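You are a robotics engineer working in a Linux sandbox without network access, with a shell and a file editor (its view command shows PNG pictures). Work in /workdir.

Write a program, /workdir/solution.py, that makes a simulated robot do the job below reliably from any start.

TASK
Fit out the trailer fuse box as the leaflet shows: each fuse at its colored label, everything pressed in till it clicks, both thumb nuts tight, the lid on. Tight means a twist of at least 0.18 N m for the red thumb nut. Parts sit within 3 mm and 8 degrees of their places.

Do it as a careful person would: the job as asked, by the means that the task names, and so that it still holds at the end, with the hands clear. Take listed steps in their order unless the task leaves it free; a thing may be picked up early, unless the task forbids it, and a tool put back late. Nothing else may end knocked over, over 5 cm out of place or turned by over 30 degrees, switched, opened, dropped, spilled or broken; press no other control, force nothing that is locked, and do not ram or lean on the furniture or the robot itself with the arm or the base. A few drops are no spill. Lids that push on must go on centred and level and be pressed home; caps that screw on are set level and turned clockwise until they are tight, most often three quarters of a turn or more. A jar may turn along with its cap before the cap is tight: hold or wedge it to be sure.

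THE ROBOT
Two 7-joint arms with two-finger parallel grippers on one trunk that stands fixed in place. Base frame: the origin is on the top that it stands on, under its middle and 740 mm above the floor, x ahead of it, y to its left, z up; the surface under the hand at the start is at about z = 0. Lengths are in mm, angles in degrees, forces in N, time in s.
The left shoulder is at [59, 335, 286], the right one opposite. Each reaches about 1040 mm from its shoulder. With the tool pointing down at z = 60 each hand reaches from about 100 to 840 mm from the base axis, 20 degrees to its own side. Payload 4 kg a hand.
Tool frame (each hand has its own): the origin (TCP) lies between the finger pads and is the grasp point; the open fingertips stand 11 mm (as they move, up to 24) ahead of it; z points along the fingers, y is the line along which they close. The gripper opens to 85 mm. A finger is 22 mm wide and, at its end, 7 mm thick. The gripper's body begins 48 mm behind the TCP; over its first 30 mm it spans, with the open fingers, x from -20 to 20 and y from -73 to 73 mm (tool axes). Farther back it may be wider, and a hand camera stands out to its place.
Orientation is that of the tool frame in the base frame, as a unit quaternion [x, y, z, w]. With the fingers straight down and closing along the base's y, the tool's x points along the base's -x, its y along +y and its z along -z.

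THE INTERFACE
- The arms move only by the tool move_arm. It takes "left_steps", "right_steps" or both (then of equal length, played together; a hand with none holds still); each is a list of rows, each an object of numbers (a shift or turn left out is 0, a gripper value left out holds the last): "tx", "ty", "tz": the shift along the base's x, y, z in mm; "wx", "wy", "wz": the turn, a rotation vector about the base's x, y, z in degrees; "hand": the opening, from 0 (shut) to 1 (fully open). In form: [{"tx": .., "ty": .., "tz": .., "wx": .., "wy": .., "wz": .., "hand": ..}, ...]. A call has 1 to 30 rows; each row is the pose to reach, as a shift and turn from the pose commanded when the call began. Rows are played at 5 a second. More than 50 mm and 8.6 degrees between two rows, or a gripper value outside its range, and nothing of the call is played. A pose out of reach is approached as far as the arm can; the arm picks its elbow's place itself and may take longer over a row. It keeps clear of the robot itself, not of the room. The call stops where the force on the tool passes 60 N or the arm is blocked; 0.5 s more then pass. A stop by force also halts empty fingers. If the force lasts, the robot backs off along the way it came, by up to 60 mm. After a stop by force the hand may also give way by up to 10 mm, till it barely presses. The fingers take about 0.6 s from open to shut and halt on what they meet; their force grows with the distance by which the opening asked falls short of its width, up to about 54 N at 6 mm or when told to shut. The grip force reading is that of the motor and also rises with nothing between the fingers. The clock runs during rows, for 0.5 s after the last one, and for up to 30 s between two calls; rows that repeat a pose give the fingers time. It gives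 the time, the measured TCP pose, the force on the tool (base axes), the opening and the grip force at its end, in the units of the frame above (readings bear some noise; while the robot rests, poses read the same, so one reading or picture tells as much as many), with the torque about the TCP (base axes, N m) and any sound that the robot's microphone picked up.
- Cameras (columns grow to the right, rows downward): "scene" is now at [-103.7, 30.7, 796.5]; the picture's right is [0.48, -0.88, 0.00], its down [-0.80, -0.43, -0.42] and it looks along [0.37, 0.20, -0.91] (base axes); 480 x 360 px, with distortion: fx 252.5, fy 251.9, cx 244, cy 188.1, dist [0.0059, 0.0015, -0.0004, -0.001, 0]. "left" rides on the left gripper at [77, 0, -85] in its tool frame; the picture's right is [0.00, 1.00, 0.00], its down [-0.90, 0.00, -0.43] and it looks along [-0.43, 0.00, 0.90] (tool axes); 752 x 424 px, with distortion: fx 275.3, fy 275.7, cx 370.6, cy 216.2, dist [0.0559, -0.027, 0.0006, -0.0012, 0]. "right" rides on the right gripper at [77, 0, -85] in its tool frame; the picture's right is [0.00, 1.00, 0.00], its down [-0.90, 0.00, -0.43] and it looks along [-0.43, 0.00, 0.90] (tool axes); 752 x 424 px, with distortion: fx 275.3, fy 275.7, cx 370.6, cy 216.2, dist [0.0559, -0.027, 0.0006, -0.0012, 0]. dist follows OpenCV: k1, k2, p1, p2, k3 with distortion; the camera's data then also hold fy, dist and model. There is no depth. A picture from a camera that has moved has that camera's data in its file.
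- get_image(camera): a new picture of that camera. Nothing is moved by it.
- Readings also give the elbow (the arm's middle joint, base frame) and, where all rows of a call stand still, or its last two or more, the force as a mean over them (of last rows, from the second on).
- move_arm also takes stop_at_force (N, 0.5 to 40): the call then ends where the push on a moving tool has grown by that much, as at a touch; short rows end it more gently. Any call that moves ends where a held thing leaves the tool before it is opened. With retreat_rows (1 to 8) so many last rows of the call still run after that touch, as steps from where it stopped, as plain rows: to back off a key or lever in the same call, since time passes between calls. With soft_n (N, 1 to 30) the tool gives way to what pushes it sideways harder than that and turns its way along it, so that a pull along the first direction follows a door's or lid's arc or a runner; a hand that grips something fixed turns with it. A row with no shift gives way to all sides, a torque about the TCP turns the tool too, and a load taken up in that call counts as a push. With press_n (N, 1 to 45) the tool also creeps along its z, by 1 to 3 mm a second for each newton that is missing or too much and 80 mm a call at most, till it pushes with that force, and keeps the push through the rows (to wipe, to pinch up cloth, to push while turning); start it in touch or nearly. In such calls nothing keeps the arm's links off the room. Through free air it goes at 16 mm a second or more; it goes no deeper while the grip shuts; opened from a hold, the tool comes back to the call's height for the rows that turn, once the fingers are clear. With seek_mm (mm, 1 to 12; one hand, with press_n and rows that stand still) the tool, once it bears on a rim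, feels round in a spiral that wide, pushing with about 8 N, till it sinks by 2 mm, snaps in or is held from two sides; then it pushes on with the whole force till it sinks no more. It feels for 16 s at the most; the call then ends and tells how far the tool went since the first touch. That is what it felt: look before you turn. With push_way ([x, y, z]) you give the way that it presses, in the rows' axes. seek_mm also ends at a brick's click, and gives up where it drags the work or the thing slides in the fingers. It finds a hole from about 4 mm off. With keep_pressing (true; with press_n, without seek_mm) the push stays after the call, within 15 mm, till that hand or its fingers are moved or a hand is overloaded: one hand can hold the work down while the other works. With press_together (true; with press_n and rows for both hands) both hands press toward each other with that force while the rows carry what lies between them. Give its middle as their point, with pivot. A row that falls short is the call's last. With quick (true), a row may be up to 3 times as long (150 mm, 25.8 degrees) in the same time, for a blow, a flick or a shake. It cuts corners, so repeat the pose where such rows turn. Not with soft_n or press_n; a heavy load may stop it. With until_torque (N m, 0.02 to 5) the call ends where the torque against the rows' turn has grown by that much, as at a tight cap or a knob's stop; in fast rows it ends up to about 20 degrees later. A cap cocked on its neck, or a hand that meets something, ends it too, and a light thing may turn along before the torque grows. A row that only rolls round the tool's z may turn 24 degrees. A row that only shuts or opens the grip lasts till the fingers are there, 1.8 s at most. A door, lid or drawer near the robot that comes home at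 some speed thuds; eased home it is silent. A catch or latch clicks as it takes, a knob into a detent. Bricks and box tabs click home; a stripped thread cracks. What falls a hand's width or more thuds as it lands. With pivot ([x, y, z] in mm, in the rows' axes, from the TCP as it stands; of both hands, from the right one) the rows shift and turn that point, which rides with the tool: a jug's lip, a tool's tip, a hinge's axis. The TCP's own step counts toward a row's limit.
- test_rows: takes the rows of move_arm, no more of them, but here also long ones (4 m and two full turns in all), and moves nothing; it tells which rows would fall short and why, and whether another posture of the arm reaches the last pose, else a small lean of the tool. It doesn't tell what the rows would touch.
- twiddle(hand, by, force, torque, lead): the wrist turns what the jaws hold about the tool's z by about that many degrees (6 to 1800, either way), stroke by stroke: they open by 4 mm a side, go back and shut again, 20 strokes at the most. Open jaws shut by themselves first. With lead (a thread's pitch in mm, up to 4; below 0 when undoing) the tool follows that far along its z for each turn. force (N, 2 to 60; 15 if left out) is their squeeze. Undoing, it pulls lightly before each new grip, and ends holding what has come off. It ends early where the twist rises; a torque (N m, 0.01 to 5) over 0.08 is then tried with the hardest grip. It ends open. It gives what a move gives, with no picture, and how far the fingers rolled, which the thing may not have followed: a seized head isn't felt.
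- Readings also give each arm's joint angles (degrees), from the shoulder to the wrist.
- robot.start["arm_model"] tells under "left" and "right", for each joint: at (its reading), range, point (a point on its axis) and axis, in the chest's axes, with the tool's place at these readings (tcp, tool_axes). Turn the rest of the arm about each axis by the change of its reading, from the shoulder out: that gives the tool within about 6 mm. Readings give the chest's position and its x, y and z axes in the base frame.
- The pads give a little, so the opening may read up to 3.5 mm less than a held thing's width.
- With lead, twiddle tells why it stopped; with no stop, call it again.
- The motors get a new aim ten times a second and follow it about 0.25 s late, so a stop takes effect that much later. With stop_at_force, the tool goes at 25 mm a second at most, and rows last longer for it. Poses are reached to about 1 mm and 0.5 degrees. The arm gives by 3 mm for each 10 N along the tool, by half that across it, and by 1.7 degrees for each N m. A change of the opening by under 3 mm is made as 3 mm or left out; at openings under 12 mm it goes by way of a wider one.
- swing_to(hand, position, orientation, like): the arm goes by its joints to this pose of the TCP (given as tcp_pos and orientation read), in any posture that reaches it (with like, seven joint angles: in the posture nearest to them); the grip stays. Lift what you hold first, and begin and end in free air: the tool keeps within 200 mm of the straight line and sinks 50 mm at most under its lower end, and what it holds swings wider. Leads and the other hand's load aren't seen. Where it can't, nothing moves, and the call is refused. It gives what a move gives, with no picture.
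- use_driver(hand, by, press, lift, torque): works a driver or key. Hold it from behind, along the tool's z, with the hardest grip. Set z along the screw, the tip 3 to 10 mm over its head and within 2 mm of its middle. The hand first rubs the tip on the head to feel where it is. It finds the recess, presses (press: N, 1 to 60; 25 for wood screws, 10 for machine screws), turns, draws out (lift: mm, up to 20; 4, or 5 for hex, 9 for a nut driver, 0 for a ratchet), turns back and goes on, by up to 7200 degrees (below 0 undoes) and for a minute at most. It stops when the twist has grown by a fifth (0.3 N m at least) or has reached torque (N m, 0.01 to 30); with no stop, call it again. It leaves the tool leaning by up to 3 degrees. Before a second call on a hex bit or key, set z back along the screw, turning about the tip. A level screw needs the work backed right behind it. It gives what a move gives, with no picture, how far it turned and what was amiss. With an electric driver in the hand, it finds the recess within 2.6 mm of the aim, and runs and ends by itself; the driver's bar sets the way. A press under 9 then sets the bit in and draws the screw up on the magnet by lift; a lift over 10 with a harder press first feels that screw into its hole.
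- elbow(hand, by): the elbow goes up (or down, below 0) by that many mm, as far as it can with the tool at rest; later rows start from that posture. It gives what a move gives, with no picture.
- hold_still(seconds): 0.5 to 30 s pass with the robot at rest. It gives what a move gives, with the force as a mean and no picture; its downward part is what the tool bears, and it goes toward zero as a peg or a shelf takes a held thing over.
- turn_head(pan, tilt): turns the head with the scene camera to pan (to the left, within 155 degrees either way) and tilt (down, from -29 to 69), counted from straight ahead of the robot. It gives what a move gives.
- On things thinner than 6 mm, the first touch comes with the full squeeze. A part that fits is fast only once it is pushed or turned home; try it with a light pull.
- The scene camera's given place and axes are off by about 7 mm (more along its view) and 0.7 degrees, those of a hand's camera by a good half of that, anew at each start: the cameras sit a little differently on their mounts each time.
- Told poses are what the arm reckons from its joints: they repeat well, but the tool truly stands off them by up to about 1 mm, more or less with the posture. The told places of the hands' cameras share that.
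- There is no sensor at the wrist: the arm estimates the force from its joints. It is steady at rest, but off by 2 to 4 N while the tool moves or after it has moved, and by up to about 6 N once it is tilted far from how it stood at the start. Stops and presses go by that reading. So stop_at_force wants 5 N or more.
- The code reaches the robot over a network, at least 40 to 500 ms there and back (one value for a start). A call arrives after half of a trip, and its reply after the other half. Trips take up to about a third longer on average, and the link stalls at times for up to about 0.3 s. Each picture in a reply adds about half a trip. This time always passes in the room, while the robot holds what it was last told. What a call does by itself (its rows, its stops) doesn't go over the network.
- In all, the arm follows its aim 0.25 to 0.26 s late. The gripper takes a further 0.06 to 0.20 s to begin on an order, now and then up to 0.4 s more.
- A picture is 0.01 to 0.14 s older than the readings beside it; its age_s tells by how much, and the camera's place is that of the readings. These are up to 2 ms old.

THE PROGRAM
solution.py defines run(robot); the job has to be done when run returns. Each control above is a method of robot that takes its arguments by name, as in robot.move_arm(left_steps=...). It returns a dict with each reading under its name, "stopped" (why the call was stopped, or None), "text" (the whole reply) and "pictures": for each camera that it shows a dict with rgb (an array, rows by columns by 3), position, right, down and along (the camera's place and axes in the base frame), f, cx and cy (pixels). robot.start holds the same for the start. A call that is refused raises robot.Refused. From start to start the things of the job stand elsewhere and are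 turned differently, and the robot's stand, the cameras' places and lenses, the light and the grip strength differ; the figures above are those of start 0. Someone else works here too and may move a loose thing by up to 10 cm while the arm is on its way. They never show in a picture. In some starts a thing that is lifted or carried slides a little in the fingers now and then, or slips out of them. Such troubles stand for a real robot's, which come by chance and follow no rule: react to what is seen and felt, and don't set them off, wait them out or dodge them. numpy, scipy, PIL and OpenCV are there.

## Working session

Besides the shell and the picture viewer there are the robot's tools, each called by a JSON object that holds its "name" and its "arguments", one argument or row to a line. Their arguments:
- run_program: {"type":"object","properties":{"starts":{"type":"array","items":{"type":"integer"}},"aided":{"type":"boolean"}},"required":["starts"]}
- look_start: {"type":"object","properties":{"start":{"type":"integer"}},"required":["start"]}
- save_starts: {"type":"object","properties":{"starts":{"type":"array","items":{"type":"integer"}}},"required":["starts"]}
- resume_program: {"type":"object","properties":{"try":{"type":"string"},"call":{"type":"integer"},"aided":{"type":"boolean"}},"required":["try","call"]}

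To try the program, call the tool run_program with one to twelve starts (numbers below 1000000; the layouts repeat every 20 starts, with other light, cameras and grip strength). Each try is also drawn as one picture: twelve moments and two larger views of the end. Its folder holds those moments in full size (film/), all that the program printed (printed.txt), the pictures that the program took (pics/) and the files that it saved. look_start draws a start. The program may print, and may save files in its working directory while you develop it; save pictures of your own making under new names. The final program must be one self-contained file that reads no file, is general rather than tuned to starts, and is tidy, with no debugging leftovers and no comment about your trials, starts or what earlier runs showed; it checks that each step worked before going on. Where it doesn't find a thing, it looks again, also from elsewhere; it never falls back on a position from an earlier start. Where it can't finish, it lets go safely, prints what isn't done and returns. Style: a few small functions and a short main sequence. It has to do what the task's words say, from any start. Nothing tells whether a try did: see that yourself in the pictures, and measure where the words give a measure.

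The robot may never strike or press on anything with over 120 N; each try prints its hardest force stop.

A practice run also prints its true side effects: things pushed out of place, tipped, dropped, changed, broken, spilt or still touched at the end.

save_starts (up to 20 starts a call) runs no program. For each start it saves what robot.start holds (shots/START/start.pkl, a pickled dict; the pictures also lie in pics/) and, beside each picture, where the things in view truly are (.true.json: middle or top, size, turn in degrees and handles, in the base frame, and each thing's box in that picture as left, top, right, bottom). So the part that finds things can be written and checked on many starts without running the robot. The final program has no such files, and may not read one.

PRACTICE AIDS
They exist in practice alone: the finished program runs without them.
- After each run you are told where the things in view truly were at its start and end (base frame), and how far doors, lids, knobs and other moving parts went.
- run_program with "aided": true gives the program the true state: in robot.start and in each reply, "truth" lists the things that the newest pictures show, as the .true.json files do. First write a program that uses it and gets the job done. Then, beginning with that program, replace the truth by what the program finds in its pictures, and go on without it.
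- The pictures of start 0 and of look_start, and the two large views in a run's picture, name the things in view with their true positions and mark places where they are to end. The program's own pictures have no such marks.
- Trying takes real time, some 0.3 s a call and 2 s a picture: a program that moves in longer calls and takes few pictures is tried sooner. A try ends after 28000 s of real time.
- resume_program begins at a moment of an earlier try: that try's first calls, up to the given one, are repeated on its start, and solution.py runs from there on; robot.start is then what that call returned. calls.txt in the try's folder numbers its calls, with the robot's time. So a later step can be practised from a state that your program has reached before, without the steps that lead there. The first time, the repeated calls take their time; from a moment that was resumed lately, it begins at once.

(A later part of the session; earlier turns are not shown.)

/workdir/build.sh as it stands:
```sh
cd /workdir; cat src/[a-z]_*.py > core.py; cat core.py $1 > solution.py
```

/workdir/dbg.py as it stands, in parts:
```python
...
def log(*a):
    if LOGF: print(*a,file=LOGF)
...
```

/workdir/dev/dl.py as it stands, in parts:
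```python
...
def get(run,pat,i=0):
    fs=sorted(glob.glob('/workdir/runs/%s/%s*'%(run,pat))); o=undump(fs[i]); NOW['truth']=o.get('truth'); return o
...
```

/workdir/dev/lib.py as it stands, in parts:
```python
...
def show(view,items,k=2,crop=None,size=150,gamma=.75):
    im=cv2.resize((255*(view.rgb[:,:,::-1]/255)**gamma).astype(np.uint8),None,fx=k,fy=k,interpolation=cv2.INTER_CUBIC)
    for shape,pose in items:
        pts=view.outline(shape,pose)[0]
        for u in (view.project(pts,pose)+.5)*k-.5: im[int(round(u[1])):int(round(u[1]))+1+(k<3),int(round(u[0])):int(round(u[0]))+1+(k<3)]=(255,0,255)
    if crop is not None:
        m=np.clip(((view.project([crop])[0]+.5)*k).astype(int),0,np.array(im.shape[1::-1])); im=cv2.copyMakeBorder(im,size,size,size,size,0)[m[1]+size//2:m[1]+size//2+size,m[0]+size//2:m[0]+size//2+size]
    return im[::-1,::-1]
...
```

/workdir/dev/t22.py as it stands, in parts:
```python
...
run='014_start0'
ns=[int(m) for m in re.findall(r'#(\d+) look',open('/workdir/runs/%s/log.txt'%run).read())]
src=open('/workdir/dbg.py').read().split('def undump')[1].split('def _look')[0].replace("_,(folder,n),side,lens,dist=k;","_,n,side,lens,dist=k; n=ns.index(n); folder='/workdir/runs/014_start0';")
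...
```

```bash
cd /workdir; cat src/d_bench.py src/e_find.py
```

```text
# ---------------------------------------------------------------- moving about the bench

@dataclass(eq=False)
class Part:
    kind: str
    pose: np.ndarray
    measured: bool = False
    fitted: bool = False
    troubles: int = 0
    tried: tuple = ()

    @property
    def shape(self):
        return SHAPES[self.kind]

    @property
    def middle(self):
        return apply(self.pose, (0, 0, self.shape.top / 2))


class Bench:
    """The two arms and what is known of the things around them."""

    def __init__(self, robot):
        self.robot, self.arms = robot, [Arm(robot, side) for side in SHOULDER]
        self.fixtures, self.parts, self.views, self.blanks = {TRUNK: np.eye(4)}, [], [], defaultdict(list)
        self.ground = self.begun = None

    def other(self, arm):
        return self.arms[arm is self.arms[0]]

    def loose(self, kind=None):
        return [part for part in self.parts if not part.fitted and kind in (None, part.kind)]

    def gap(self, balls, but=(), floor=0):
        things = [*self.fixtures.items(), *((part.shape, part.pose) for part in self.parts if part not in but)]
        return min((balls[:, 2] - balls[:, 3]).min() - floor, *(shape.gap(balls, pose) for shape, pose in things))

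    def room(self, arm, pose, opening, but=()):
        """The clearance of an arm at a pose; below zero if it collides or can't reach."""
        return -np.inf if posture(arm.side, pose) is None else self.gap(arm_balls(arm.side, pose, opening), but)

    def leeway(self, arm, pose, floor=0):
        """The clearance of an arm and of what it carries, from the other hand too."""
        if posture(arm.side, pose) is None:
            return -np.inf
        balls = arm_balls(arm.side, pose, arm.width)
        if arm.held:
            balls = np.r_[balls, arm.held.shape.balls(pose @ inv(arm.grip.pose))]
        shape, place = self.other(arm).hand()
        return min(self.gap(balls, floor=floor), shape.gap(balls, place))


def way_out(bench, arm, pose, height, pull):
    """Poses that back the tool out to a height, part of the way also toward the shoulder, and the least leeway between them."""
    inward = (SHOULDER[arm.side] - pose[:3, 3]) * (1, 1, 0)
    first, last = (pose @ shift(z=-max(0, z - pose[2, 3]) / max(-pose[2, 2], .5)) for z in (LOWEST_WAY, height))
    last = displaced(last, pull * inward / norm(inward))
    return [first, last], min(bench.leeway(arm, between) for between in np.linspace(first, last, 6)[1:])


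def route(bench, arm, goal):
    """The lowest free way to a goal, else the least tight one, or None: poses that lead out, across (as the joints swing) and in."""
    best, ends = (-6, None), lru_cache(None)(lambda end, height, pull: way_out(bench, arm, (arm.pose, goal)[end], height, pull))
    for height, *pulls in sorted(product((LOWEST_WAY, 150, 200, 260, 330, 400), (0, 150, -100), (0, 150, -100)), key=lambda way: np.abs(way).sum()):
        (out, one), (back, other) = (ends(end, height, pull) for end, pull in enumerate(pulls))
        if min(one, other) - 6 > best[0]:
            first, last = posture(arm.side, out[-1]), posture(arm.side, back[-1])
            first[6] += 360 * np.round((arm.reading("joint angles") - first)[[4, 6]].sum() / 360)
            across = [elbow_and_tool(arm.side, angles)[1] for angles in np.linspace(first, last, int(abs(last - first).max() / 4) + 2)]
            spare = min(one - 6, other - 6, *(bench.leeway(arm, pose, floor=66) - 12 for pose in across))
            best = max(best, (spare, (out, across[1:], [back[0], goal])), key=itemgetter(0))
            if spare > 0:
                break
    return best[1]


def travel(bench, arm, goal, opening=None):
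    """Takes the tool up, across and down to the goal."""
    way = route(bench, arm, goal)
    if not way:
        raise Trouble("there is no free way for the arm")
    out, across, back = way
    if abs(posture(arm.side, across[-1]) - arm.reading("joint angles")).max() > 35:
        arm.go(*out)
        half = len(across) // 2
        if arm.swing(across[-1]):
            across = []
        elif arm.swing(across[half]):
            across = [] if arm.swing(across[-1]) else across[half:]
        out = []
    arm.go(*out, *across[1:-1:2], *across[-1:], *back, opening=opening, rest=1)
    if norm(difference(goal, arm.measured())[0]) > 4:
        raise Trouble("the arm fell short")


def park(bench, arm):
    outward = np.sign(SHOULDER[arm.side][1])
    goal = flat(290, 600 * outward, 170 * outward, 330) @ DOWN
    if norm(difference(arm.pose, goal)[0]) > 5:
        travel(bench, arm, goal, None if arm.held else FULL_OPENING)


def viewpoints(bench, arm, spot, height):
    """Free tool poses from which the hand's camera looks down on a spot, each with its awkwardness."""
    found = []
    for yaw, (ahead, aside), higher in product(range(0, 360, 20), ((40, 0), (-20, 0), (-75, 0), (0, 80), (0, -80)), (0, 70)):
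        pose = flat(*spot[:2], yaw, height + higher) @ shift(-ahead, aside) @ DOWN
        cost = strain(arm.side, pose) + abs(ahead - 40) / 80 + abs(aside) / 80 + higher / 50
        if cost < np.inf and bench.room(arm, pose, FULL_OPENING) > 15:
            found.append((cost, pose))
    return found


def pick_viewpoints(choices, count):
    """A few easy viewpoints from different sides, and their cost."""
    picked, total = [], 0
    for _ in range(count):
        costs = [cost + sum(3 * (pose[:3, 0] @ other[:3, 0] + .5).clip(0) for other in picked) for cost, pose in choices]
        picked += [choices[np.argmin(costs)][1]] if choices else []
        total += min(costs, default=np.inf)
    return total, picked


def look_round(bench, spot, height, count=3, arms=None):
    """Pictures of a spot from several sides, taken by the arm that gets there best."""
    plans = [(*pick_viewpoints(viewpoints(bench, arm, spot, height), count), arm) for arm in arms or bench.arms]
    _, poses, arm = min(plans, key=lambda plan: plan[0] + norm(plan[2].pose[:2, 3] - spot[:2]) / 500)
    views = []
    if poses:
        park(bench, bench.other(arm))
    for pose in sorted(poses, key=lambda pose: posture(arm.side, pose)[6], reverse=bool(arm.reading("joint angles")[6] > 0)):
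        with suppress(Trouble):
            travel(bench, arm, pose, FULL_OPENING)
            views.append(arm.look())
    if not views:
        raise Trouble("no hand gets a view of the place")
    return views


# ---------------------------------------------------------------- finding the things

NEEDED = Counter([kind for kind, _ in SOCKETS + HOLDERS] + ["main fuse", "nut", "nut", "lid"])
GLIMPSE, CLOSE_LOOK, STILL_THERE = .15, .28, .15


def survey(bench, x=330):
    """Pictures of the whole table from high up."""
    views = []
    for arm in sorted(bench.arms, key=lambda arm: abs(arm.pose[1, 3])):
        outward = np.sign(SHOULDER[arm.side][1])
        for y, yaw in ((150, 90), (150, -90), (450, -90), (450, 90)):
            with suppress(Trouble):
                travel(bench, arm, flat(x, y * outward, yaw * outward, 380) @ DOWN, FULL_OPENING)
                views.append(arm.look())
        park(bench, arm)
    return views


def balance_colours(camera, views):
    """Takes the grey of the table as the camera's white."""
    points = grid_points(0)[::7]
    points = points[(abs(points[:, :2] - (280, 100)) < (220, 450)).all(1)]
    colours = np.concatenate([sample(v.rgb, v.project(points[v.sees(points)])[None])[0] for v in views if v.camera is camera]) + np.float32(1)
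    camera.cast = np.median(colours / colours.mean(1, keepdims=True), 0)
    View.layer.cache_clear()


def measure_box(arm, views, box):
    """The box as this arm sees it; its camera's offset is fitted along with it."""
    views = [view for view in views if view.camera is arm.camera and view.sees(apply(box, BOX.edges[:, :3])).mean() > .4]
    guides = [climb(BOX, [view], box, (4, 4, 3, 0, 0, 1), (4, 3, 2, 2, 1, 1), 50)[1] for view in views]
    return fit_edges(BOX, views, box, arm.camera, guides)


def place_leaflet(bench, box):
    rows = [np.array([box @ flat(x, y, yaw) @ LEAFLET_LEAN for x, y in product(np.r_[180:330:8, 100:180:8], np.r_[0:160:10, -160:0:10])])
            for yaw in range(-24, 25, 3)]
    leaflet = np.concatenate(rows)[np.argmax([likeness(LEAFLET, bench.views, poses, 3) for poses in rows])]
    bench.fixtures[LEAFLET_AND_STAND] = climb(LEAFLET, bench.views, leaflet, (4, 4, 0, 0, 0, 1), (3, 2, 2))[1]


def place_box(bench):
    """Finds the box and calibrates both hands' cameras on it."""
    for x in (330, 250, 420):
        bench.views += survey(bench, x)
        for arm in bench.arms:
            balance_colours(arm.camera, bench.views)
        box, quality = rough_place(bench.views, BOX.solids, 22, range(0, 360, 3))
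        if quality > .55:
            break
    else:
        raise Trouble("the fuse box is not in sight")
    place_leaflet(bench, box)
    for arm in bench.arms:
        bench.views += look_round(bench, apply(box, (0, -30, 0)), 165, arms=[arm])
        arm.box, arm.camera.doubt = measure_box(arm, bench.views, box), 2
    if norm(np.ravel(difference(*(arm.box for arm in bench.arms)))) > 4:
        raise Trouble("the two hands don't agree on the place of the fuse box")
    bench.fixtures[BOX] = bench.fixtures[CABLE] = arm.box
    place_leaflet(bench, arm.box)


def place_rack(bench):
    """Finds the rack and looks at it from close by; returns these views."""
    box = bench.fixtures[BOX]
    rack = rough_place(bench.views, RACK.solids[:3], 22, heading_of(box) + np.arange(-42, 43, 3), box[:2, 3], 600, (.3, 2, 2))[0]
    rack = max((climb(RACK, bench.views, rack @ turn(z=yaw), (8, 8, 0, 0, 0, 2), (4, 3, 2, 2, 1), 60) for yaw in (-10, 0, 10)), key=itemgetter(0))[1]
    views = look_round(bench, apply(rack, (-30, 0, 0)), 165)
    bench.fixtures[RACK] = climb(RACK, views, rack, (1.5, 1.5, 0, 0, 0, .5), (2, 2, 1, 1, 1), 60)[1]
    bench.ground = height_map([(shape, bench.fixtures[shape]) for shape in (BOX, CABLE, RACK)])
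    return views


def stock_rack(bench, views):
    """Notes the parts that stand at their places in the rack."""
    for kinds, x, y in RACK_PLACES:
        place, fits = bench.fixtures[RACK] @ shift(x, y, 22), []
        for kind in kinds:
            score, pose = climb(BODIES.get(SHAPES[kind], SHAPES[kind]), best_views(views, place[:3, 3]), place, (1, 1, 0, 0, 0, 1), (2, 1, 1), 40)
            fits.append((score - .13 * (kind == "breaker"), Part(kind, pose, measured=True)))
        score, part = max(fits, key=itemgetter(0))
        if score > .11:
            bench.parts.append(part)


def best_views(views, spot):
    around = spot + 20 * np.array([(1, 0, 0), (-1, 0, 0), (0, 1, 0), (0, -1, 0)])
    return sorted((view for view in views if view.sees(around).all()), key=lambda view: norm(view.pose[:3, 3] - spot))[:3]


def is_open(bench, spot):
    """Whether a spot near the box might hold a part that isn't known yet."""
    taken = [(shape, pose) for shape, pose in bench.fixtures.items() if shape is not RACK] + [(part.shape, part.pose) for part in bench.parts]
    return norm(apply(inv(bench.fixtures[BOX]), spot) - (0, -130, 0)) < 560 and all(shape.gap(np.r_[spot, 0][None], pose) > 2 for shape, pose in taken)


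def likely_spots(bench, views, kind, near):
    """Where the views may show a part of this kind, the likeliest first. A flasher that stands on its head shows white only."""
    paints, box = {"teal": 1, "white": .25} if kind == "flasher" else {SHAPES[kind].solids[0].paint: 1}, bench.fixtures[BOX]
    heights = cv2.dilate(bench.ground[::GRID_STEP, ::GRID_STEP], np.ones((5, 5))) + (7 if kind in FUSES else 17)
    focus, span, blanks = (apply(box, (0, -280, 0)), 3000, bench.blanks[kind]) if near is None else (near, 600, [])
    rated = [(norm((spot - focus)[:2]) / span - weight * strength, spot) for paint, weight in paints.items()
             for strength, spot in patches(views, paint, heights, [(solid, box) for solid in BOX.solids if solid.paint == paint != "mirror"])]
    return [spot for _, spot in sorted(rated, key=itemgetter(0))
            if is_open(bench, spot) and best_views(views, spot) and all(norm((spot - blank)[:2]) > 20 for blank in blanks)]


def take_stock(bench, views, kind, near=None, least=GLIMPSE):
    """Notes the likeliest places of the parts of a kind that are still missing; fresh views, near a spot, also overrule earlier guesses."""
    missing = NEEDED[kind] - sum(part.kind == kind and (near is None or part.measured) for part in bench.parts)
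    if missing > 0 and kind == "lid":
        pose, quality = rough_place(views, SHAPES[kind].solids, 60, range(0, 180, 5), weights=(1, 6, 6))
        bench.parts += [Part(kind, pose)] * bool(quality > .3)
    elif missing > 0:
        spots = likely_spots(bench, views, kind, near)[:missing + (6 if near is None else 2)]
        fits = [(*recognise(kind, best_views(views, spot), spot, bench.ground), spot) for spot in spots]
        for score, pose, spot in sorted(fits, key=lambda fit: fit[1][2, 3] / 300 - fit[0]):
            part = Part(kind, pose)
            if missing and score > least and is_open(bench, part.middle):
                bench.parts.append(part)
                missing -= 1
            elif missing and near is None:
                bench.blanks[kind].append(spot)


def measure(bench, part, views):
    """Fits a part anew to close views of its place; forgets it if it isn't there."""
    if part.kind == "lid":
        score, pose = climb(part.shape, views, part.pose, (8, 8, 0, 0, 0, 4), (4, 4, 3, 3, 2, 2, 1, 1))
    else:
        score, pose = recognise(part.kind, views, part.middle, bench.ground)
    if score > CLOSE_LOOK / (2 if part.kind == "lid" else 1):
        part.pose, part.measured = pose, True
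    else:
        bench.parts.remove(part)
        bench.blanks[part.kind].append(part.middle)


def measure_around(bench, spot, views):
    for part in bench.loose():
        if not part.measured and norm(part.middle - spot) < 70:
            measure(bench, part, views)


def examine(bench, part):
    """Looks at a part and its neighbours from close by, and there also for more of its kind."""
    spot = part.middle
    views = look_round(bench, spot, 175 if part.kind == "lid" else 112)
    measure_around(bench, spot, views)
    take_stock(bench, views, part.kind, spot, CLOSE_LOOK)
    measure_around(bench, spot, views)


def find(bench, kind):
    """A loose part of a kind, measured from close by. Looks again, and from elsewhere, if none is known."""
    for x in (330, 230, 430, None):
        for _ in range(4):
            if not bench.loose(kind):
                take_stock(bench, bench.views, kind)
            for part in sorted(bench.loose(kind), key=lambda part: not part.measured)[:1]:
                if not part.measured:
                    examine(bench, part)
                if part.measured:
                    return part
        if x:
            bench.views, bench.blanks = survey(bench, x), defaultdict(list)
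    raise Trouble(f"no {kind} is to be found")


def get_bearings(bench):
    """Finds the box, the leaflet, the rack and the loose parts."""
    bench.parts, bench.views = [], []
    place_box(bench)
    views = place_rack(bench)
    stock_rack(bench, views)
    bench.views += views
    for kind in sorted(NEEDED, key=lambda kind: kind == "relay"):
        take_stock(bench, bench.views, kind)
```

```bash
cd /workdir; cat src/b_see.py; cat dbg.py; cat lg ev; cat dev/dl.py
```

```text
# ---------------------------------------------------------------- seeing

def features(rgb):
    """Log brightness and two hue coordinates of colours."""
    r, g, b = np.moveaxis(np.asarray(rgb, np.float32), -1, 0)
    total = r + g + b + 30
    return np.stack([np.log(total / 420), 2 * (r - g) / total, 2 * (g - b) / total], -1)


PAINT_HUES = features(list(PAINTS.values()))[:, 1:]
PAINT_SHADES = np.array([{"dark": -1, "white": 1}.get(name, 0) for name in PAINTS], np.float32)
PAINT_WAYS = np.c_[PAINT_SHADES, 2 * PAINT_HUES / np.maximum(norm(PAINT_HUES, axis=1, keepdims=True), .25)]
PAINT_IS_KNOWN = np.array([name not in ("metal", "mirror") for name in PAINTS])
PAINT_GLINTS = np.array([name in ("metal", "white") for name in PAINTS])


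class Camera:
    """What is learnt about a hand's camera: its offset on the mount and its colour cast."""

    def __init__(self):
        self.offset, self.doubt, self.cast = np.eye(4), 6, np.ones(3, np.float32)


class View:
    """One picture of a hand's camera, freed of distortion."""

    def __init__(self, picture, camera, tool, opening):
        self.camera, self.blockers = camera, []
        self.lens = np.array([[picture["f"], 0, picture["cx"] - .5], [0, picture["fy"], picture["cy"] - .5], [0, 0, 1]])
        self.rgb = cv2.undistort(picture["rgb"], self.lens, np.array(picture["dist"]))
        self.told = shift(*picture["position"])
        self.told[:3, :3] = Rotation.from_matrix(np.transpose([picture[k] for k in ("right", "down", "along")])).as_matrix()
        self.free = cv2.erode((self.rgb.max(2) > 0).astype(np.uint8), np.ones((7, 7)), borderValue=0)
        for low, high in finger_boxes(opening):
            corners = self.project(apply(tool, list(product(*zip(np.subtract(low, camera.doubt), np.add(high, camera.doubt))))))
            cv2.fillConvexPoly(self.free, cv2.convexHull(corners.astype(np.int32)), 0)

    @property
    def pose(self):
        return self.told @ self.camera.offset

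    def project(self, points, poses=np.eye(4)):
        matrices = (self.lens @ inv(self.pose)[:3] @ poses).astype(np.float32)
        image = np.c_[points, np.ones(len(points))].astype(np.float32) @ np.swapaxes(matrices, -1, -2)
        return image[..., :2] / np.maximum(image[..., 2:], 1)

    @lru_cache(16)
    def layer(self, blur):
        """The blurred features, and as a fourth one the amount of fine bright detail."""
        sharp = features(self.rgb / self.camera.cast)
        detail = cv2.morphologyEx(cv2.GaussianBlur(sharp[..., 0], (0, 0), .7), cv2.MORPH_TOPHAT, np.ones((9, 9)))
        return cv2.GaussianBlur(np.dstack([sharp, detail]), (0, 0), blur)

    def sees(self, points):
        """Which points the picture shows. Blockers, if there are any, take the place of the fingers' mask."""
        pixels = self.project(points)
        if not self.blockers:
            return sample(self.free, pixels[None])[0] > 0
        clear = [shape.visible(apply(inv(pose), points), (inv(pose) @ self.pose)[:3, 3]) for shape, pose in self.blockers]
        return np.all(clear, 0) & (abs(pixels - self.lens[:2, 2]) < (350, 200)).all(1)

    def outline(self, shape, pose):
        """The visible edge points of a shape, their outward picture normals, their paints, and which of them bound a solid."""
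        eye = (inv(pose) @ self.pose)[:3, 3]
        points, one, other, paint, smooth = np.split(shape.edges, [3, 6, 9, 10], 1)
        facing = [((eye - points) * normal).sum(1) > 0 for normal in (one, other)]
        bounds = facing[0] != facing[1]
        keep = np.where(smooth[:, 0], bounds, facing[0] | facing[1])
        keep[keep] = shape.visible(points[keep], eye) & self.sees(apply(pose, points[keep]))
        points, one, other = points[keep], one[keep], other[keep]
        here, ahead, outside = (self.project(points + step, pose) for step in (0, np.cross(one, other), one + other))
        normals = (ahead - here)[:, ::-1] * (1, -1)
        normals *= np.sign((normals * (outside - here)).sum(1, keepdims=True)) / (norm(normals, axis=1, keepdims=True) + 1e-6)
        return points, normals.astype(np.float32), paint[keep, 0].astype(int), bounds[keep]

    def surface(self, shape, pose):
        """The visible face points of a shape, their paints, and how squarely they are seen."""
        eye = (inv(pose) @ self.pose)[:3, 3]
        points, normals, paints = np.split(shape.faces, [3, 6], 1)
        facing = ((eye - points) * normals).sum(1) / norm(eye - points, axis=1)
        keep = facing > .1
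        keep[keep] = shape.visible(points[keep], eye) & self.sees(apply(pose, points[keep]))
        return points[keep], paints[keep, 0].astype(int), facing[keep] ** 2


def sample(image, pixels):
    if not pixels.size:
        return np.zeros(pixels.shape[:2] + image.shape[2:], image.dtype)
    return cv2.remap(image, np.ascontiguousarray(pixels, np.float32), None, cv2.INTER_LINEAR)


GRID_ORIGIN, GRID_STEP, GRID_SIZE = np.array([-150, -720]), 3, (360, 560)
DISC = cv2.getStructuringElement(cv2.MORPH_ELLIPSE, (17, 17))


def grid_points(height):
    cells = np.indices(GRID_SIZE).reshape(2, -1).T
    return np.c_[GRID_ORIGIN + GRID_STEP * cells, np.broadcast_to(height, len(cells))]


def top_views(views, height):
    """Each view redrawn as a map of the level at this height; NaN where it doesn't see."""
    maps, points = [], grid_points(height)
    for view in views:
        pixels = view.project(points).reshape(*GRID_SIZE, 2)
        seen = sample(view.free, pixels) > 0
        layer = sample(view.layer(.7), pixels)[..., :3]
        layer[~seen] = np.nan
        maps.append(layer)
    return np.array(maps)


def middle_of(maps):
    """The median over the maps that see a place; zero where none does."""
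    count = np.isfinite(maps).sum(0, keepdims=True)
    ordered = np.sort(maps, 0)
    return np.nan_to_num(sum(np.take_along_axis(ordered, i.clip(0), 0)[0] for i in ((count - 1) // 2, count // 2)) / 2)


def rough_place(views, solids, height, yaws, near=(300, 0), within=900, weights=(1, 2, 2)):
    """The level pose at which the solids, drawn from above, best match the views; and how well they do."""
    maps = top_views(views, height)
    maps[..., 0] -= np.nanmedian(maps[..., 0].reshape(len(maps), -1), 1)[:, None, None]
    table, best = middle_of(maps) * np.float32(weights), []
    for yaw in yaws:
        outlines = [s.outline @ turn(z=yaw)[:2, :2].T / GRID_STEP for s in solids]
        low = np.concatenate(outlines).min(0) - 6
        size = np.ceil(np.concatenate(outlines).max(0) + 6 - low).astype(int)
        drawing = np.full((*size * 3, 3), PAINTS["table"], np.uint8)
        for s, outline in zip(solids, outlines):
            cv2.fillConvexPoly(drawing, np.rint((outline - low)[:, ::-1] * 3 + 1).astype(np.int32), PAINTS[s.paint])
        drawing = cv2.GaussianBlur(features(drawing) * np.float32(weights), (0, 0), 3)[1::3, 1::3]
        match = cv2.matchTemplate(table.clip(drawing.min((0, 1)), drawing.max((0, 1))), drawing, cv2.TM_CCOEFF_NORMED)
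        places = GRID_ORIGIN + GRID_STEP * (np.indices(match.shape).reshape(2, -1).T - low)
        match = match.ravel() * (norm(places - near, axis=1) < within)
        best.append((match.max(), *places[match.argmax()], yaw))
    quality, *place = max(best)
    return flat(*place), quality


def hue_gap(colours, paints):
    """How far colours lie from paints, which may look somewhat paler or richer."""
    hues = PAINT_HUES[paints]
    richness = (colours[..., 1:3] * hues).sum(-1, keepdims=True) / ((hues ** 2).sum(-1, keepdims=True) + 1e-4)
    return norm(colours[..., 1:3] - richness.clip(.7, 1.8) * hues, axis=-1)


def likeness(shape, views, poses, blur):
    """How well the shape explains the views at each of some poses, all of which lie near the first."""
    total = np.zeros(len(poses))
    for view in views:
        layer = view.layer(blur)
        points, normals, paints, bounds = view.outline(shape, poses[0])
        pixels = view.project(points, poses)
        across, along = ((sample(layer, pixels - way * (blur + .3)) - sample(layer, pixels + way * (blur + .3)))[..., :3] for way in (normals, normals[:, ::-1] * np.float32([1, -1])))
        size, noise = (np.sqrt(np.einsum("pnk,pnk->pn", step, step)) for step in (across, along))
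        contrast = np.where(bounds & PAINT_IS_KNOWN[paints], np.einsum("pnk,nk->pn", across, PAINT_WAYS[paints]), size - noise)
        total += (contrast / (abs(contrast) + 1.5 * noise + .08)).sum(1) / (len(points) / 2 + len(shape.edges) / 4)
        points, paints, weights = view.surface(shape, poses[0])
        colours, glints = sample(layer, view.project(points, poses)), PAINT_GLINTS[paints]
        total += .5 * (np.exp(-(hue_gap(colours, paints) / .2) ** 2) - 1) @ (weights * PAINT_IS_KNOWN[paints]) / (weights.sum() + .1)
        total += .3 * colours[..., 3] / (colours[..., 3] + .15) @ np.where(glints, 1 / (glints.sum() + 4), -1 / ((~glints).sum() + 4))
    return total / max(len(views), 1)


def nudged(shape, pose, nudges):
    """Copies of a pose, each shifted and turned about the shape's middle by one row of nudges."""
    poses, middle = np.tile(pose, (len(nudges), 1, 1)), apply(pose, shape.middle)
    poses[:, :3, :3] = Rotation.from_rotvec(nudges[:, 3:], degrees=True).as_matrix() @ pose[:3, :3]
    poses[:, :3, 3] = middle + nudges[:, :3] - poses[:, :3, :3] @ shape.middle
    return poses


def climb(shape, views, pose, spread, blurs, count=100, ground=None):
    """Improves a pose by trying ever closer random changes; returns the likeness and the pose."""
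    random, spread = np.random.default_rng(0), np.diag(spread) if np.ndim(spread) == 1 else spread
    for blur in blurs:
        nudges = random.normal(size=(count // 2, len(spread))) @ spread
        nudges = np.r_[0 * nudges[:1], nudges, -nudges]
        poses = nudged(shape, pose, nudges)
        best = nudges[np.argsort(-rating(shape, views, poses, blur, ground))[:8]]
        pose = nudged(shape, pose, best.mean(0)[None])[0]
        spread = np.linalg.qr(np.r_[.35 * spread, best * .3], mode="r")
    poses = pose[None].copy()
    return rating(shape, views, poses, blurs[-1], ground)[0], poses[0]


def rating(shape, views, poses, blur, ground):
    """The likeness; with a ground, the poses are first set down on it, and those that lie low are preferred."""
    if ground is None:
        return likeness(shape, views, poses, blur)
    points = shape.edges[:, :3] @ poses[:, :3, :3].transpose(0, 2, 1) + poses[:, None, :3, 3]
    poses[:, 2, 3] += (sample(ground, points[..., 1::-1] - GRID_ORIGIN[::-1]) - points[..., 2]).max(1)
    return likeness(shape, views, poses, blur) - .004 * (poses[:, 2] @ [*shape.middle, 1])


def height_map(fixtures):
    """The height of whatever a loose part would rest on, mm by mm; a dark line on wood is a slit."""
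    ground = np.zeros(np.multiply(GRID_SIZE, GRID_STEP), np.float32)
    for solid, pose in sorted(((solid, pose) for shape, pose in fixtures for solid in shape.solids), key=lambda one: one[0].top):
        outline = apply(pose, np.pad(solid.outline, ((0, 0), (0, 1))))[:, 1::-1] - GRID_ORIGIN[::-1]
        cv2.fillConvexPoly(ground, np.rint(outline).astype(np.int32), solid.top - 12 * (solid.length < 3))
    return cv2.erode(ground, np.ones((4, 4)))


def colour_edges(shape, view, pose, reach):
    """Points on the edges of a shape's coloured solids, the places where the picture shows them, and their normals."""
    points, normals, paints, bounds = view.outline(shape, pose)
    keep = bounds & (norm(PAINT_HUES[paints], axis=1) > .3)
    points, normals, paints, steps = points[keep], normals[keep], paints[keep], np.arange(-reach - 1, reach + 1.1, .2)
    pixels = view.project(points, pose)
    colours = sample(cv2.GaussianBlur(view.rgb / view.camera.cast, (0, 0), .7), pixels[:, None] + normals[:, None] * steps[:, None])
    profile = np.einsum("nsk,nk->ns", -np.diff(colours), PAINT_WAYS[paints, 1:])
    slope = profile[:, :-10] - profile[:, 10:]
    best = slope.argmax(1)
    keep = (slope.max(1) > 20) & (best > 0) & (best < slope.shape[1] - 1)
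    return points[keep], (pixels + normals * steps[5:-5][best, None])[keep], normals[keep]


def fit_edges(shape, views, pose, camera=None, guides=None):
    """Fits a level shape to the colour edges in the views, and with it the offset of the camera, if one is given."""
    def setting(x):
        if camera:
            camera.offset = shift(*x[4:7]) @ turn(*x[7:])
        return displaced(pose, (*x[:2], 0), (0, 0, x[2]))

    def misfit(x):
        now = setting(x)
        gaps = [((view.project(points, now) - pixels) * normals).sum(1) + x[3] for view, (points, pixels, normals) in zip(views, matches)]
        return np.concatenate(gaps + [x * (.01, .01, .01, 1, .1, .1, .1, 1, 1, 1)[:len(x)]])

    x = np.r_[0, 0, 0, 0, np.ravel(difference(np.eye(4), camera.offset)) if camera else []]
    for reach in (4, 3, 2):
        matches = [colour_edges(shape, view, guide, reach) for view, guide in zip(views, guides or [setting(x)] * len(views))]
        for scale in (3, .4):
            x = x + least_squares(lambda d: misfit(x + d - 1), np.ones(len(x)), loss="soft_l1", f_scale=scale, diff_step=.05, max_nfev=12).x - 1
        guides = None
    return setting(x)


def stand_out(view, paint):
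    """A picture of how strongly each pixel shows the paint."""
    layer, way = view.layer(.7)[..., :3], PAINT_WAYS[list(PAINTS).index(paint)] / 2
    if paint == "dark":
        return -layer[..., 0] / 2 - (norm(layer[..., 1:], axis=2) - .08).clip(0)
    if paint == "white":
        return layer[..., 0] / 2 - norm(layer[..., 1:], axis=2)
    if paint == "mirror":
        return cv2.GaussianBlur(abs(layer[..., 0] - cv2.GaussianBlur(layer[..., 0], (0, 0), 12)), (0, 0), 3)
    return (layer @ way - 1.5 * abs(layer @ np.float32([0, way[2], -way[1]]))).clip(0)


def patches(views, paint, heights, ignored):
    """Small patches of a paint, at the heights of a map, on which the views agree; each with its strength. Some solids are left out."""
    points, maps = grid_points(heights.ravel()), []
    for view in views:
        free, pixels = view.free.copy(), view.project(points).reshape(*GRID_SIZE, 2)
        for solid, pose in ignored:
            corners = [(*corner, z) for corner in solid.outline for z in (solid.bottom, solid.top)]
            cv2.fillConvexPoly(free, cv2.convexHull(view.project(corners, pose).clip(-5000, 5000).astype(np.int32)), 0)
        picture, seen = sample(stand_out(view, paint), pixels), sample(cv2.erode(free, np.ones((3, 3))), pixels) > 0
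        patch = cv2.morphologyEx(np.where(seen, picture, np.median(picture[seen]) if seen.any() else 0), cv2.MORPH_TOPHAT, DISC)
        maps.append(np.where(seen, patch, np.nan))
    level = cv2.GaussianBlur(middle_of(np.array(maps)), (0, 0), 2)
    peaks = np.flatnonzero((level == cv2.dilate(level, np.ones((9, 9)))) & (level > .1))
    return list(zip(level.ravel()[peaks], points[peaks]))


def recognise(kind, views, point, ground, reach=12):
    """The likeness and the pose of a part whose body is near a point, in any way that it may rest."""
    shape, tries = SHAPES[kind], []
    steps = np.array(sorted(product(np.arange(-reach, reach + 1, 3), repeat=2), key=norm))
    for rest, yaw in product(RESTS[kind], range(0, 360, 15)):
        poses = np.tile(shift(*point) @ turn(z=yaw) @ rest @ shift(z=-shape.top / 2), (len(steps), 1, 1))
        poses[:, :2, 3] += steps
        scores = rating(shape, views, poses, 2, ground)
        tries.append((scores.max(), poses[scores.argmax()]))
    tries = sorted(tries, key=lambda one: -one[0])[:10]
    tries = [climb(shape, views, pose, (1.2, 1.2, 0, 3, 3, 4), (2, 2, 1, 1, 1), 60, ground) for _, pose in tries]
    pose = max(tries, key=lambda one: one[0])[1]
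    return refine(shape, views, pose, ground)


def refine(shape, views, pose, ground):
    """The likeness and the exact pose of a part that rests about as given: level if it is nearly so, else in any way."""
    upright = pose[:3, np.argmax(abs(pose[2, :3]))]
    lean = np.degrees(np.cross(upright * np.sign(upright[2]), (0, 0, 1)))
    if norm(lean) < 4:
        pose = climb(shape, views, nudged(shape, pose, np.r_[0, 0, 0, lean][None])[0], (1, 1, 0, 0, 0, 2), (2, 1, 1, 1, 1), 60, ground)[1]
    else:
        pose = climb(shape, views, pose, (1, 1, .5, 3, 3, 3), (2, 2) + (1,) * 6)[1]
    return likeness(shape, views, pose[None], 1)[0], pose


# ======== debugging harness (never part of the final program)
import sys,pickle,time,os,traceback,json,io,glob
np.set_printoptions(precision=1,suppress=True,linewidth=200)
TOL=.06; STEP0=None; RESUME=None; ONLY=None; LOGF=None; NOW=dict(n=0,clock=0,truth=[],tag='')
def log(*a):
    if LOGF: print(*a,file=LOGF)
def xy(p): return '(%.1f,%.1f,%.1f y%.0f t%.0f)'%(*p[:3,3],heading_of(p),np.degrees(np.arccos(np.clip(p[2,2],-1,1))))
def kind_of(t):
    for k in ('main fuse','nut','lid','flasher','relay','breaker','red','orange','yellow','green','blue'):
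        if k in t['name']: return k
def versus(kind,pose):
    c=apply(pose,SHAPES[kind].middle); ts=[t for t in NOW['truth'] or [] if kind_of(t)==kind]
    if not ts: return 'est %s no truth'%c
    t=min(ts,key=lambda t:norm(c-t['centre']))
    return 'est %s y%.0f t%.0f | err %s true y%s t%s'%(c.round().astype(int),heading_of(pose),np.degrees(np.arccos(np.clip(pose[2,2],-1,1))),c-t['centre'],t.get('yaw'),t.get('tilt'))
class Proxy:
    def __init__(s,robot): s._r=robot; s.start=robot.start; s.Refused=robot.Refused
    def __getattr__(s,name):
        f=getattr(s._r,name)
        def call(**k):
            NOW['n']+=1
            try: r=f(**k)
            except s.Refused as e:
                log('   #%d %s REFUSED %s'%(NOW['n'],name,str(e)[:150])); raise
            if r.get('truth'): NOW['truth']=r['truth']
            if 'clock' in r:
                NOW['clock']=r['clock']
                for side in ('left','right'):
                    if side+'_steps' in k or k.get('hand')==side:
                        opt={a:b for a,b in k.items() if a not in('left_steps','right_steps','hand','position','orientation','like','push_way','soft_n','torque','lead','by')}
                        log('   #%d %.0fs %s %s n%d %s ->'%(NOW['n'],r['clock'],name[:5],side[0],len(k.get(side+'_steps',[])),opt or ''),np.array(r[side+'_tcp_pos']),'F',np.array(r[side+'_force']),*(['M',np.array(r[side+'_moment']).round(2).tolist()] if abs(r[side+'_force'][2])>6 or name=='twiddle' else []),'w',r[side+'_gripper_width'],
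                            ('STOP '+r['stopped'].split('hand): ')[-1][:60]) if r['stopped'] else '',('HEARD '+str(r['heard'])) if r.get('heard') else '',[l[:230] for l in r['text'].split('\n') if not l.startswith(('left','right','clock','chest','head','heard','stopped in','truth','stops so')) and ('press_n' in k or name=='twiddle')] or '')
            return r
        return call
def registry():
    g=globals(); reg={k:v for k,v in g.items() if isinstance(v,Shape) or isinstance(v,type) and k in('Part','Bench','Arm','Camera','View','Grip','Shape','Solid')}
    reg.update({'S'+k:v for k,v in SHAPES.items()}); reg.update({'B'+k:BODIES[v] for k,v in SHAPES.items() if v in BODIES}); return reg
def dump(obj,f):
    names={id(v):k for k,v in registry().items()}
    class P(pickle.Pickler):
        def persistent_id(s,o):
            if isinstance(o,Proxy): return 'robot'
            if id(o) in names: return names[id(o)]
            if isinstance(o,np.ndarray) and id(o) in ARR: return ARR[id(o)][0]
            if isinstance(o,np.ndarray) and o.size>1e6: return 'ground'
    with open(f,'wb') as h: P(h).dump(obj)
ARR={}; SEEN=[]
def undump(f,robot=None):
    reg=registry(); reg['robot']=robot; reg['ground']=None; folder=os.path.dirname(f)
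    class U(pickle.Unpickler):
        def persistent_load(s,k):
            if isinstance(k,str): return reg[k]
            if k[0]=='free': a=cv2.imdecode(np.frombuffer(k[1],np.uint8),0)
            else:
                p='%s/v_%04d.bin'%k[1]; a=cv2.imdecode(np.fromfile(p,np.uint8),1) if os.path.exists(p) else np.full((424,752,3),128,np.uint8)
            ARR[id(a)]=(k,a); return a
    o=U(open(f,'rb')).load()
    b=o.get('bench') if isinstance(o,dict) else None
    if b and isinstance(b.blanks,list): b.blanks=defaultdict(list,{k:list(b.blanks) for k in SHAPES})
    if b and not hasattr(b,'begun'): b.begun=None
    if b and RACK in b.fixtures: b.ground=height_map([(k,b.fixtures[k]) for k in (BOX,CABLE,RACK)])
    return o
def _look(self):
    pic=self.robot.get_image(camera=self.side)['pictures'][self.side]; v=View(pic,self.camera,self.measured(),self.width); v.n=NOW['n']; v.truth=NOW['truth']; v.tool=self.measured(); v.opening=self.width; v.side=self.side
    for k in [k for k,(_,a) in ARR.items() if sys.getrefcount(a)<=3]: del ARR[k]
    ARR[id(v.rgb)]=(('rgb',(os.getcwd(),len(SEEN)),self.side,v.lens.tolist(),list(pic['dist'])),v.rgb); ARR[id(v.free)]=(('free',cv2.imencode('.png',v.free)[1].tobytes()),v.free)
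    cv2.imencode('.png',v.rgb)[1].tofile('v_%04d.bin'%len(SEEN)); SEEN.append(0); log('   #%d look %s'%(v.n,self.side)); return v
Arm.look=_look
def wrap(name,after=None,before=None,save=False):
    f=globals().get(name)
    if not f: return
    def g(*a,**k):
        if before: log(' >',name,before(*a,**k))
        if save and LOGF: dump(dict(bench=BENCH[0],args=a,truth=NOW['truth']),'a_%04d_%s.pk'%(NOW['n'],name))
        try: r=f(*a,**k)
        except Trouble as t: log(' !',name,t); raise
        if after: log(' <',name,after(r,*a,**k))
        return r
    globals()[name]=g
BENCH=[None]; FAILS=[]; MAXFAIL=1
def held(arm): return '%s %s grip %s '%(arm.side,arm.grip.use,arm.grip.pose[:3,3])+versus(arm.held.kind,arm.measured()@inv(arm.grip.pose)) if arm.held else 'nothing held'
wrap('place_box',lambda r,b:[xy(a.box) for a in b.arms])
wrap('place_rack',lambda r,b:xy(b.fixtures[RACK]))
wrap('get_bearings',lambda r,b:''.join('\n      %s %s m%d'%(p.kind,xy(p.pose),p.measured) for p in b.parts))
wrap('take_stock',lambda r,b,v,k,*a,**kw:(k,[xy(p.pose) for p in b.loose(k)]),save=True)
wrap('measure',lambda r,b,p,v:(p.kind,p in b.parts,versus(p.kind,p.pose)),save=True)
wrap('recognise',lambda r,k,*a,**kw:(k,'%.2f'%r[0],xy(r[1])))
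wrap('plan_shift',lambda r,b,p:r and (r[0].side,r[1].use,r[1].width,r[2],xy(p.pose@r[1].pose)),save=True)
wrap('plan_pick',lambda r,b,p,s:r and (r[0].side,r[1].use,r[2],xy(p.pose@r[1].pose)),save=True)
wrap('still_there',lambda r,*a:r if r is None or np.ndim(r)==0 else xy(r),save=True)
wrap('pick',lambda r,b,a,*x:held(a))
wrap('check_hold',lambda r,a,*v,**k:'%.2f %.2f %s%s '%(*r[:2],*difference(np.eye(4),r[2]))+held(a),save=True)
wrap('check_roll',lambda r,a:held(a),save=True)
wrap('confirm',lambda r,b,a,p:xy(r),save=False)
wrap('hand_over',None,lambda *a:'')
wrap('travel',None,lambda b,a,g,o=None:(a.side,xy(g)))
for name in ('set_down','recover','examine','survey','tighten','push_home'): wrap(name,lambda r,*a,**k:r if isinstance(r,(bool,np.bool_,float)) else '',lambda *a,**k:'')
_press=press; VERBOSE=0
def press(arm,seat,force,*more):
    global LOGF
    keep,LOGF=LOGF,None; n=NOW['n']; idle=arm.reading('force'); m0=arm.reading('moment'); nt=Arm.note; top=[(idle*0,'')]
    def note(a,r):
        out=nt(a,r); f=a.reading('force')-idle
        if out or r.get('heard') or abs(f[2])>abs(top[-1][0][2]): top.append((f,(out or '').split('hand): ')[-1][:40]))
        if VERBOSE:
            t=''
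            if VERBOSE>1 and a.held: a.robot.get_image(camera=a.side); t=versus(a.held.kind,a.carried).split('|')[1]
            print('     ',a.carried[:3,3]-seat[:3,3],'cmd',a.pose[:3,3]-a.measured()[:3,3],'rot',difference(seat,a.carried)[1],'F',f,'M',(a.reading('moment')-m0).round(2).tolist(),t,(out or '')[-70:],r.get('heard') or '',file=keep)
        return out
    Arm.note=note
    try: _press(arm,seat,force,*more)
    finally: LOGF=keep; Arm.note=nt
    log(' < press #%d n%d'%(NOW['n'],NOW['n']-n),arm.clicked,arm.carried[:3,3]-seat[:3,3],'F',max((f for f,_ in top),key=lambda f:f[2]),*['STOP '+w for _,w in top if w],arm.reply.get('heard') or '')
_bring=bring
def bring(bench,kind,seats):
    arm,seat=_bring(bench,kind,seats)
    if PEEK:
        v=close_look(bench,arm); log(' < peek',held(arm),'seat y%.0f'%heading_of(seat))
    return arm,seat
PEEK=True
def run(robot):
    global LOGF,RESUME,ONLY
    LOGF=open('log.txt','w',buffering=1); robot=Proxy(robot); t0=time.process_time(); first=-1
    if RESUME and '*' in RESUME:
        hit=[(os.path.dirname(f),int(l.split()[1])) for f in glob.glob('/workdir/runs/'+RESUME+'/log.txt') for l in open(f) if l.startswith('STEP') and abs(float(l.split()[-3])-robot.start['clock'])<TOL and (not STEP0 or int(l.split()[1])==STEP0)]
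        RESUME='%s/ck_%02d.pk'%hit[0]; log('RESUME',RESUME)
        if isinstance(ONLY,int): ONLY=list(range(hit[0][1],hit[0][1]+ONLY))
    if RESUME:
        ck=undump(RESUME,robot); bench=ck['bench']; first=ck['step']; NOW.update(ck['now'])
        for a in bench.arms: a.clicked=False; a.reply=robot.start if 'clock' in robot.start else a.reply; a.pose=a.pose if norm(difference(a.pose,a.measured())[0])<3 else a.measured()
    else: bench=Bench(robot); [setattr(a,'reply',{k:v for k,v in a.reply.items() if k!='pictures'}) for a in bench.arms]
    BENCH[0]=bench
    try:
        for i,step in enumerate(steps(),-1):
            if i<first or ONLY and i not in ONLY and i>=0: continue
            if i>=0: dump(dict(bench=bench,step=i,now=dict(NOW)),'ck_%02d.pk'%i)
            log('STEP',i,step[0],'call',NOW['n'],'clock',NOW['clock'],'cpu %.0f'%(time.process_time()-t0))
            if not attempt(bench,*step): bench.begun=None; print('Not done:',step[0]); log('NOT DONE'); FAILS.append(i)
            if len(FAILS)>=MAXFAIL: break
        withdraw(bench)
    except Exception:
        log(traceback.format_exc()); print(traceback.format_exc()[-600:])
    log('END call',NOW['n'],'clock',NOW['clock'],'cpu %.0f'%(time.process_time()-t0))
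#!/bin/sh
# lg run fromstep tostep [pattern] : condensed log (default: only events)
awk -v a="$2" -v b="${3:-$2}" '/^STEP/{p=($2>=a&&$2<=b)} p' runs/$1/log.txt | grep "${4:-^STEP\| ! \|< measure\|< plan_[a-z]* (\|< pick\|< check\|< peek\|< press\|STOP.*left\|> set_down\|> push_home\|> survey\|HEARD}" | sed 's/  */ /g; s/np.float64//g; s/\[ /[/g; s/; the commanded.*//' | cut -c1-${W:-135}
#!/bin/sh
# ev RUNPREFIX : unusual events of a batch
for f in runs/$1*/log.txt; do echo "== $(dirname $f | cut -c6-) $(tail -1 $f)"; awk '/^STEP/{st=$2" "$3} /< peek/{pk=$0; sub(/.*\| err/,"err",pk); sub(/seat.*/,"",pk); n=0} /< press/{n++; if(($5=="False" && st!~/main|thumb/) || n>1) {print st, (n==1?pk:""), $0}} / ! /&&!/travel|hand_over|confirm/{print st,$0} /> push_home|> survey/&&st!~/^-1/{print st,$0} /STOP/&&!/twidd.*twist|stop_at_force|left the tool/{print st,$0}' $f | sed 's/  */ /g; s/\[ /[/g; s/< press //; s/; the commanded.*//' | cut -c1-${W:-150} | uniq -c | sed 's/^ *1 //'; done
import sys,glob,os; sys.path.insert(0,'/workdir')
exec(open('/workdir/core.py').read()+open('/workdir/dbg.py').read().split('def _look')[0])
exec('def show'+open('/workdir/dev/lib.py').read().split('def show')[1].split('import os')[0])
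def get(run,pat,i=0):
    fs=sorted(glob.glob('/workdir/runs/%s/%s*'%(run,pat))); o=undump(fs[i]); NOW['truth']=o.get('truth'); return o
def pics(run): return [f for f in sorted(glob.glob('/workdir/runs/%s/pics/*.png'%run),key=lambda f:int(f.split('/')[-1].split('_')[0])) if '/000_' not in f]
```

```bash
cd /workdir; ls runs | tail -12; W=200 ./lg '036*17' 10 10 '^STEP\| ! \|< measure\|< plan\|look\|< confirm' | head -40; sed -n '/def show/,/import os/p' dev/lib.py; ls runs/036*17 | grep -c v_
```

```text
032_start4
033_start4
034_start4
035_start4
036_start11
036_start14
036_start15
036_start16
036_start17
036_start18
036_start3
036_start4
STEP 10 orange at (-47, 40) call 534 clock 1053.6 cpu 102
 < plan_pick None
 < plan_shift ('left', 'shift', (29.0), (36.0), '(397.9,130.2,29.8 y-156 t135)')
 #538 look left
 ! confirm it isn't where it should be
 ! pick it isn't where it should be
 #546 look left
 #549 look left
 #552 look left
 < measure ('orange', True, 'est [411 136 9] y171 t90 | err [-0.8 -0.9 -0.5] true y-66.0 t90')
 < plan_pick None
 < plan_shift ('left', 'shift', (29.0), (36.0), '(399.5,130.7,28.1 y-155 t135)')
 #556 look left
 ! confirm it isn't where it should be
 ! pick it isn't where it should be
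 #564 look left
 #567 look left
 #570 look left
 < measure ('orange', True, 'est [411 136 9] y176 t90 | err [-0.6 -0.8 -0.5] true y-66.0 t90')
 < plan_pick None
 < plan_shift ('left', 'shift', (29.0), (40.0), '(396.6,129.3,31.6 y-155 t135)')
 #574 look left
 ! confirm it isn't where it should be
 ! pick it isn't where it should be
 #582 look left
 #585 look left
 #588 look left
 < measure ('orange', True, 'est [411 136 9] y-175 t90 | err [-0.7 -0.9 -0.5] true y-66.0 t90')
 < plan_pick None
 < plan_shift ('left', 'shift', (29.0), (36.0), '(399.7,130.6,28.1 y-155 t135)')
 #592 look left
 ! confirm it isn't where it should be
 ! pick it isn't where it should be
 #600 look left
 #603 look left
 #606 look left
 < measure ('orange', True, 'est [411 136 9] y166 t90 | err [-0.6 -0.9 -0.5] true y-66.0 t90')
 < plan_pick None
 < plan_shift ('left', 'shift', (29.0), (36.0), '(398.1,130.0,29.8 y-155 t135)')
 #610 look left
def show(view,items,k=2,crop=None,size=150,gamma=.75):
    im=cv2.resize((255*(view.rgb[:,:,::-1]/255)**gamma).astype(np.uint8),None,fx=k,fy=k,interpolation=cv2.INTER_CUBIC)
    for shape,pose in items:
        pts=view.outline(shape,pose)[0]
        for u in (view.project(pts,pose)+.5)*k-.5: im[int(round(u[1])):int(round(u[1]))+1+(k<3),int(round(u[0])):int(round(u[0]))+1+(k<3)]=(255,0,255)
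    if crop is not None:
        m=np.clip(((view.project([crop])[0]+.5)*k).astype(int),0,np.array(im.shape[1::-1])); im=cv2.copyMakeBorder(im,size,size,size,size,0)[m[1]+size//2:m[1]+size//2+size,m[0]+size//2:m[0]+size//2+size]
    return im[::-1,::-1]
def mont(ims,cols,f='/workdir/tmp/m.png'):
    ims=list(ims)
    while len(ims)%cols: ims.append(np.zeros_like(ims[0]))
    cv2.imwrite(f,np.vstack([np.hstack(ims[i:i+cols]) for i in range(0,len(ims),cols)]))
import os
106
```

```bash
cd /workdir; sh build.sh "" ; cat > tmp/t1.py <<'E'
exec(open('/workdir/dev/dl.py').read())
import re
L=open('/workdir/runs/036_start17/log.txt').read()
looks=[int(x) for x in re.findall(r'#(\d+) look',L)]
o=get('036_start17','a_0552_measure')
b,part,views=o['args']
ims=[show(v,[(part.shape,part.pose)],4,part.middle,360) for v in views]
i=looks.index(556)
im=cv2.imdecode(np.fromfile('/workdir/runs/036_start17/v_%04d.bin'%i,np.uint8),1)[::-1,::-1,::-1]
a=np.hstack(ims); im=cv2.resize(im,(1080,609))
cv2.imwrite('/workdir/tmp/m.png',np.vstack([a,im]))
E
python3 tmp/t1.py
```

```text
(no output)
```

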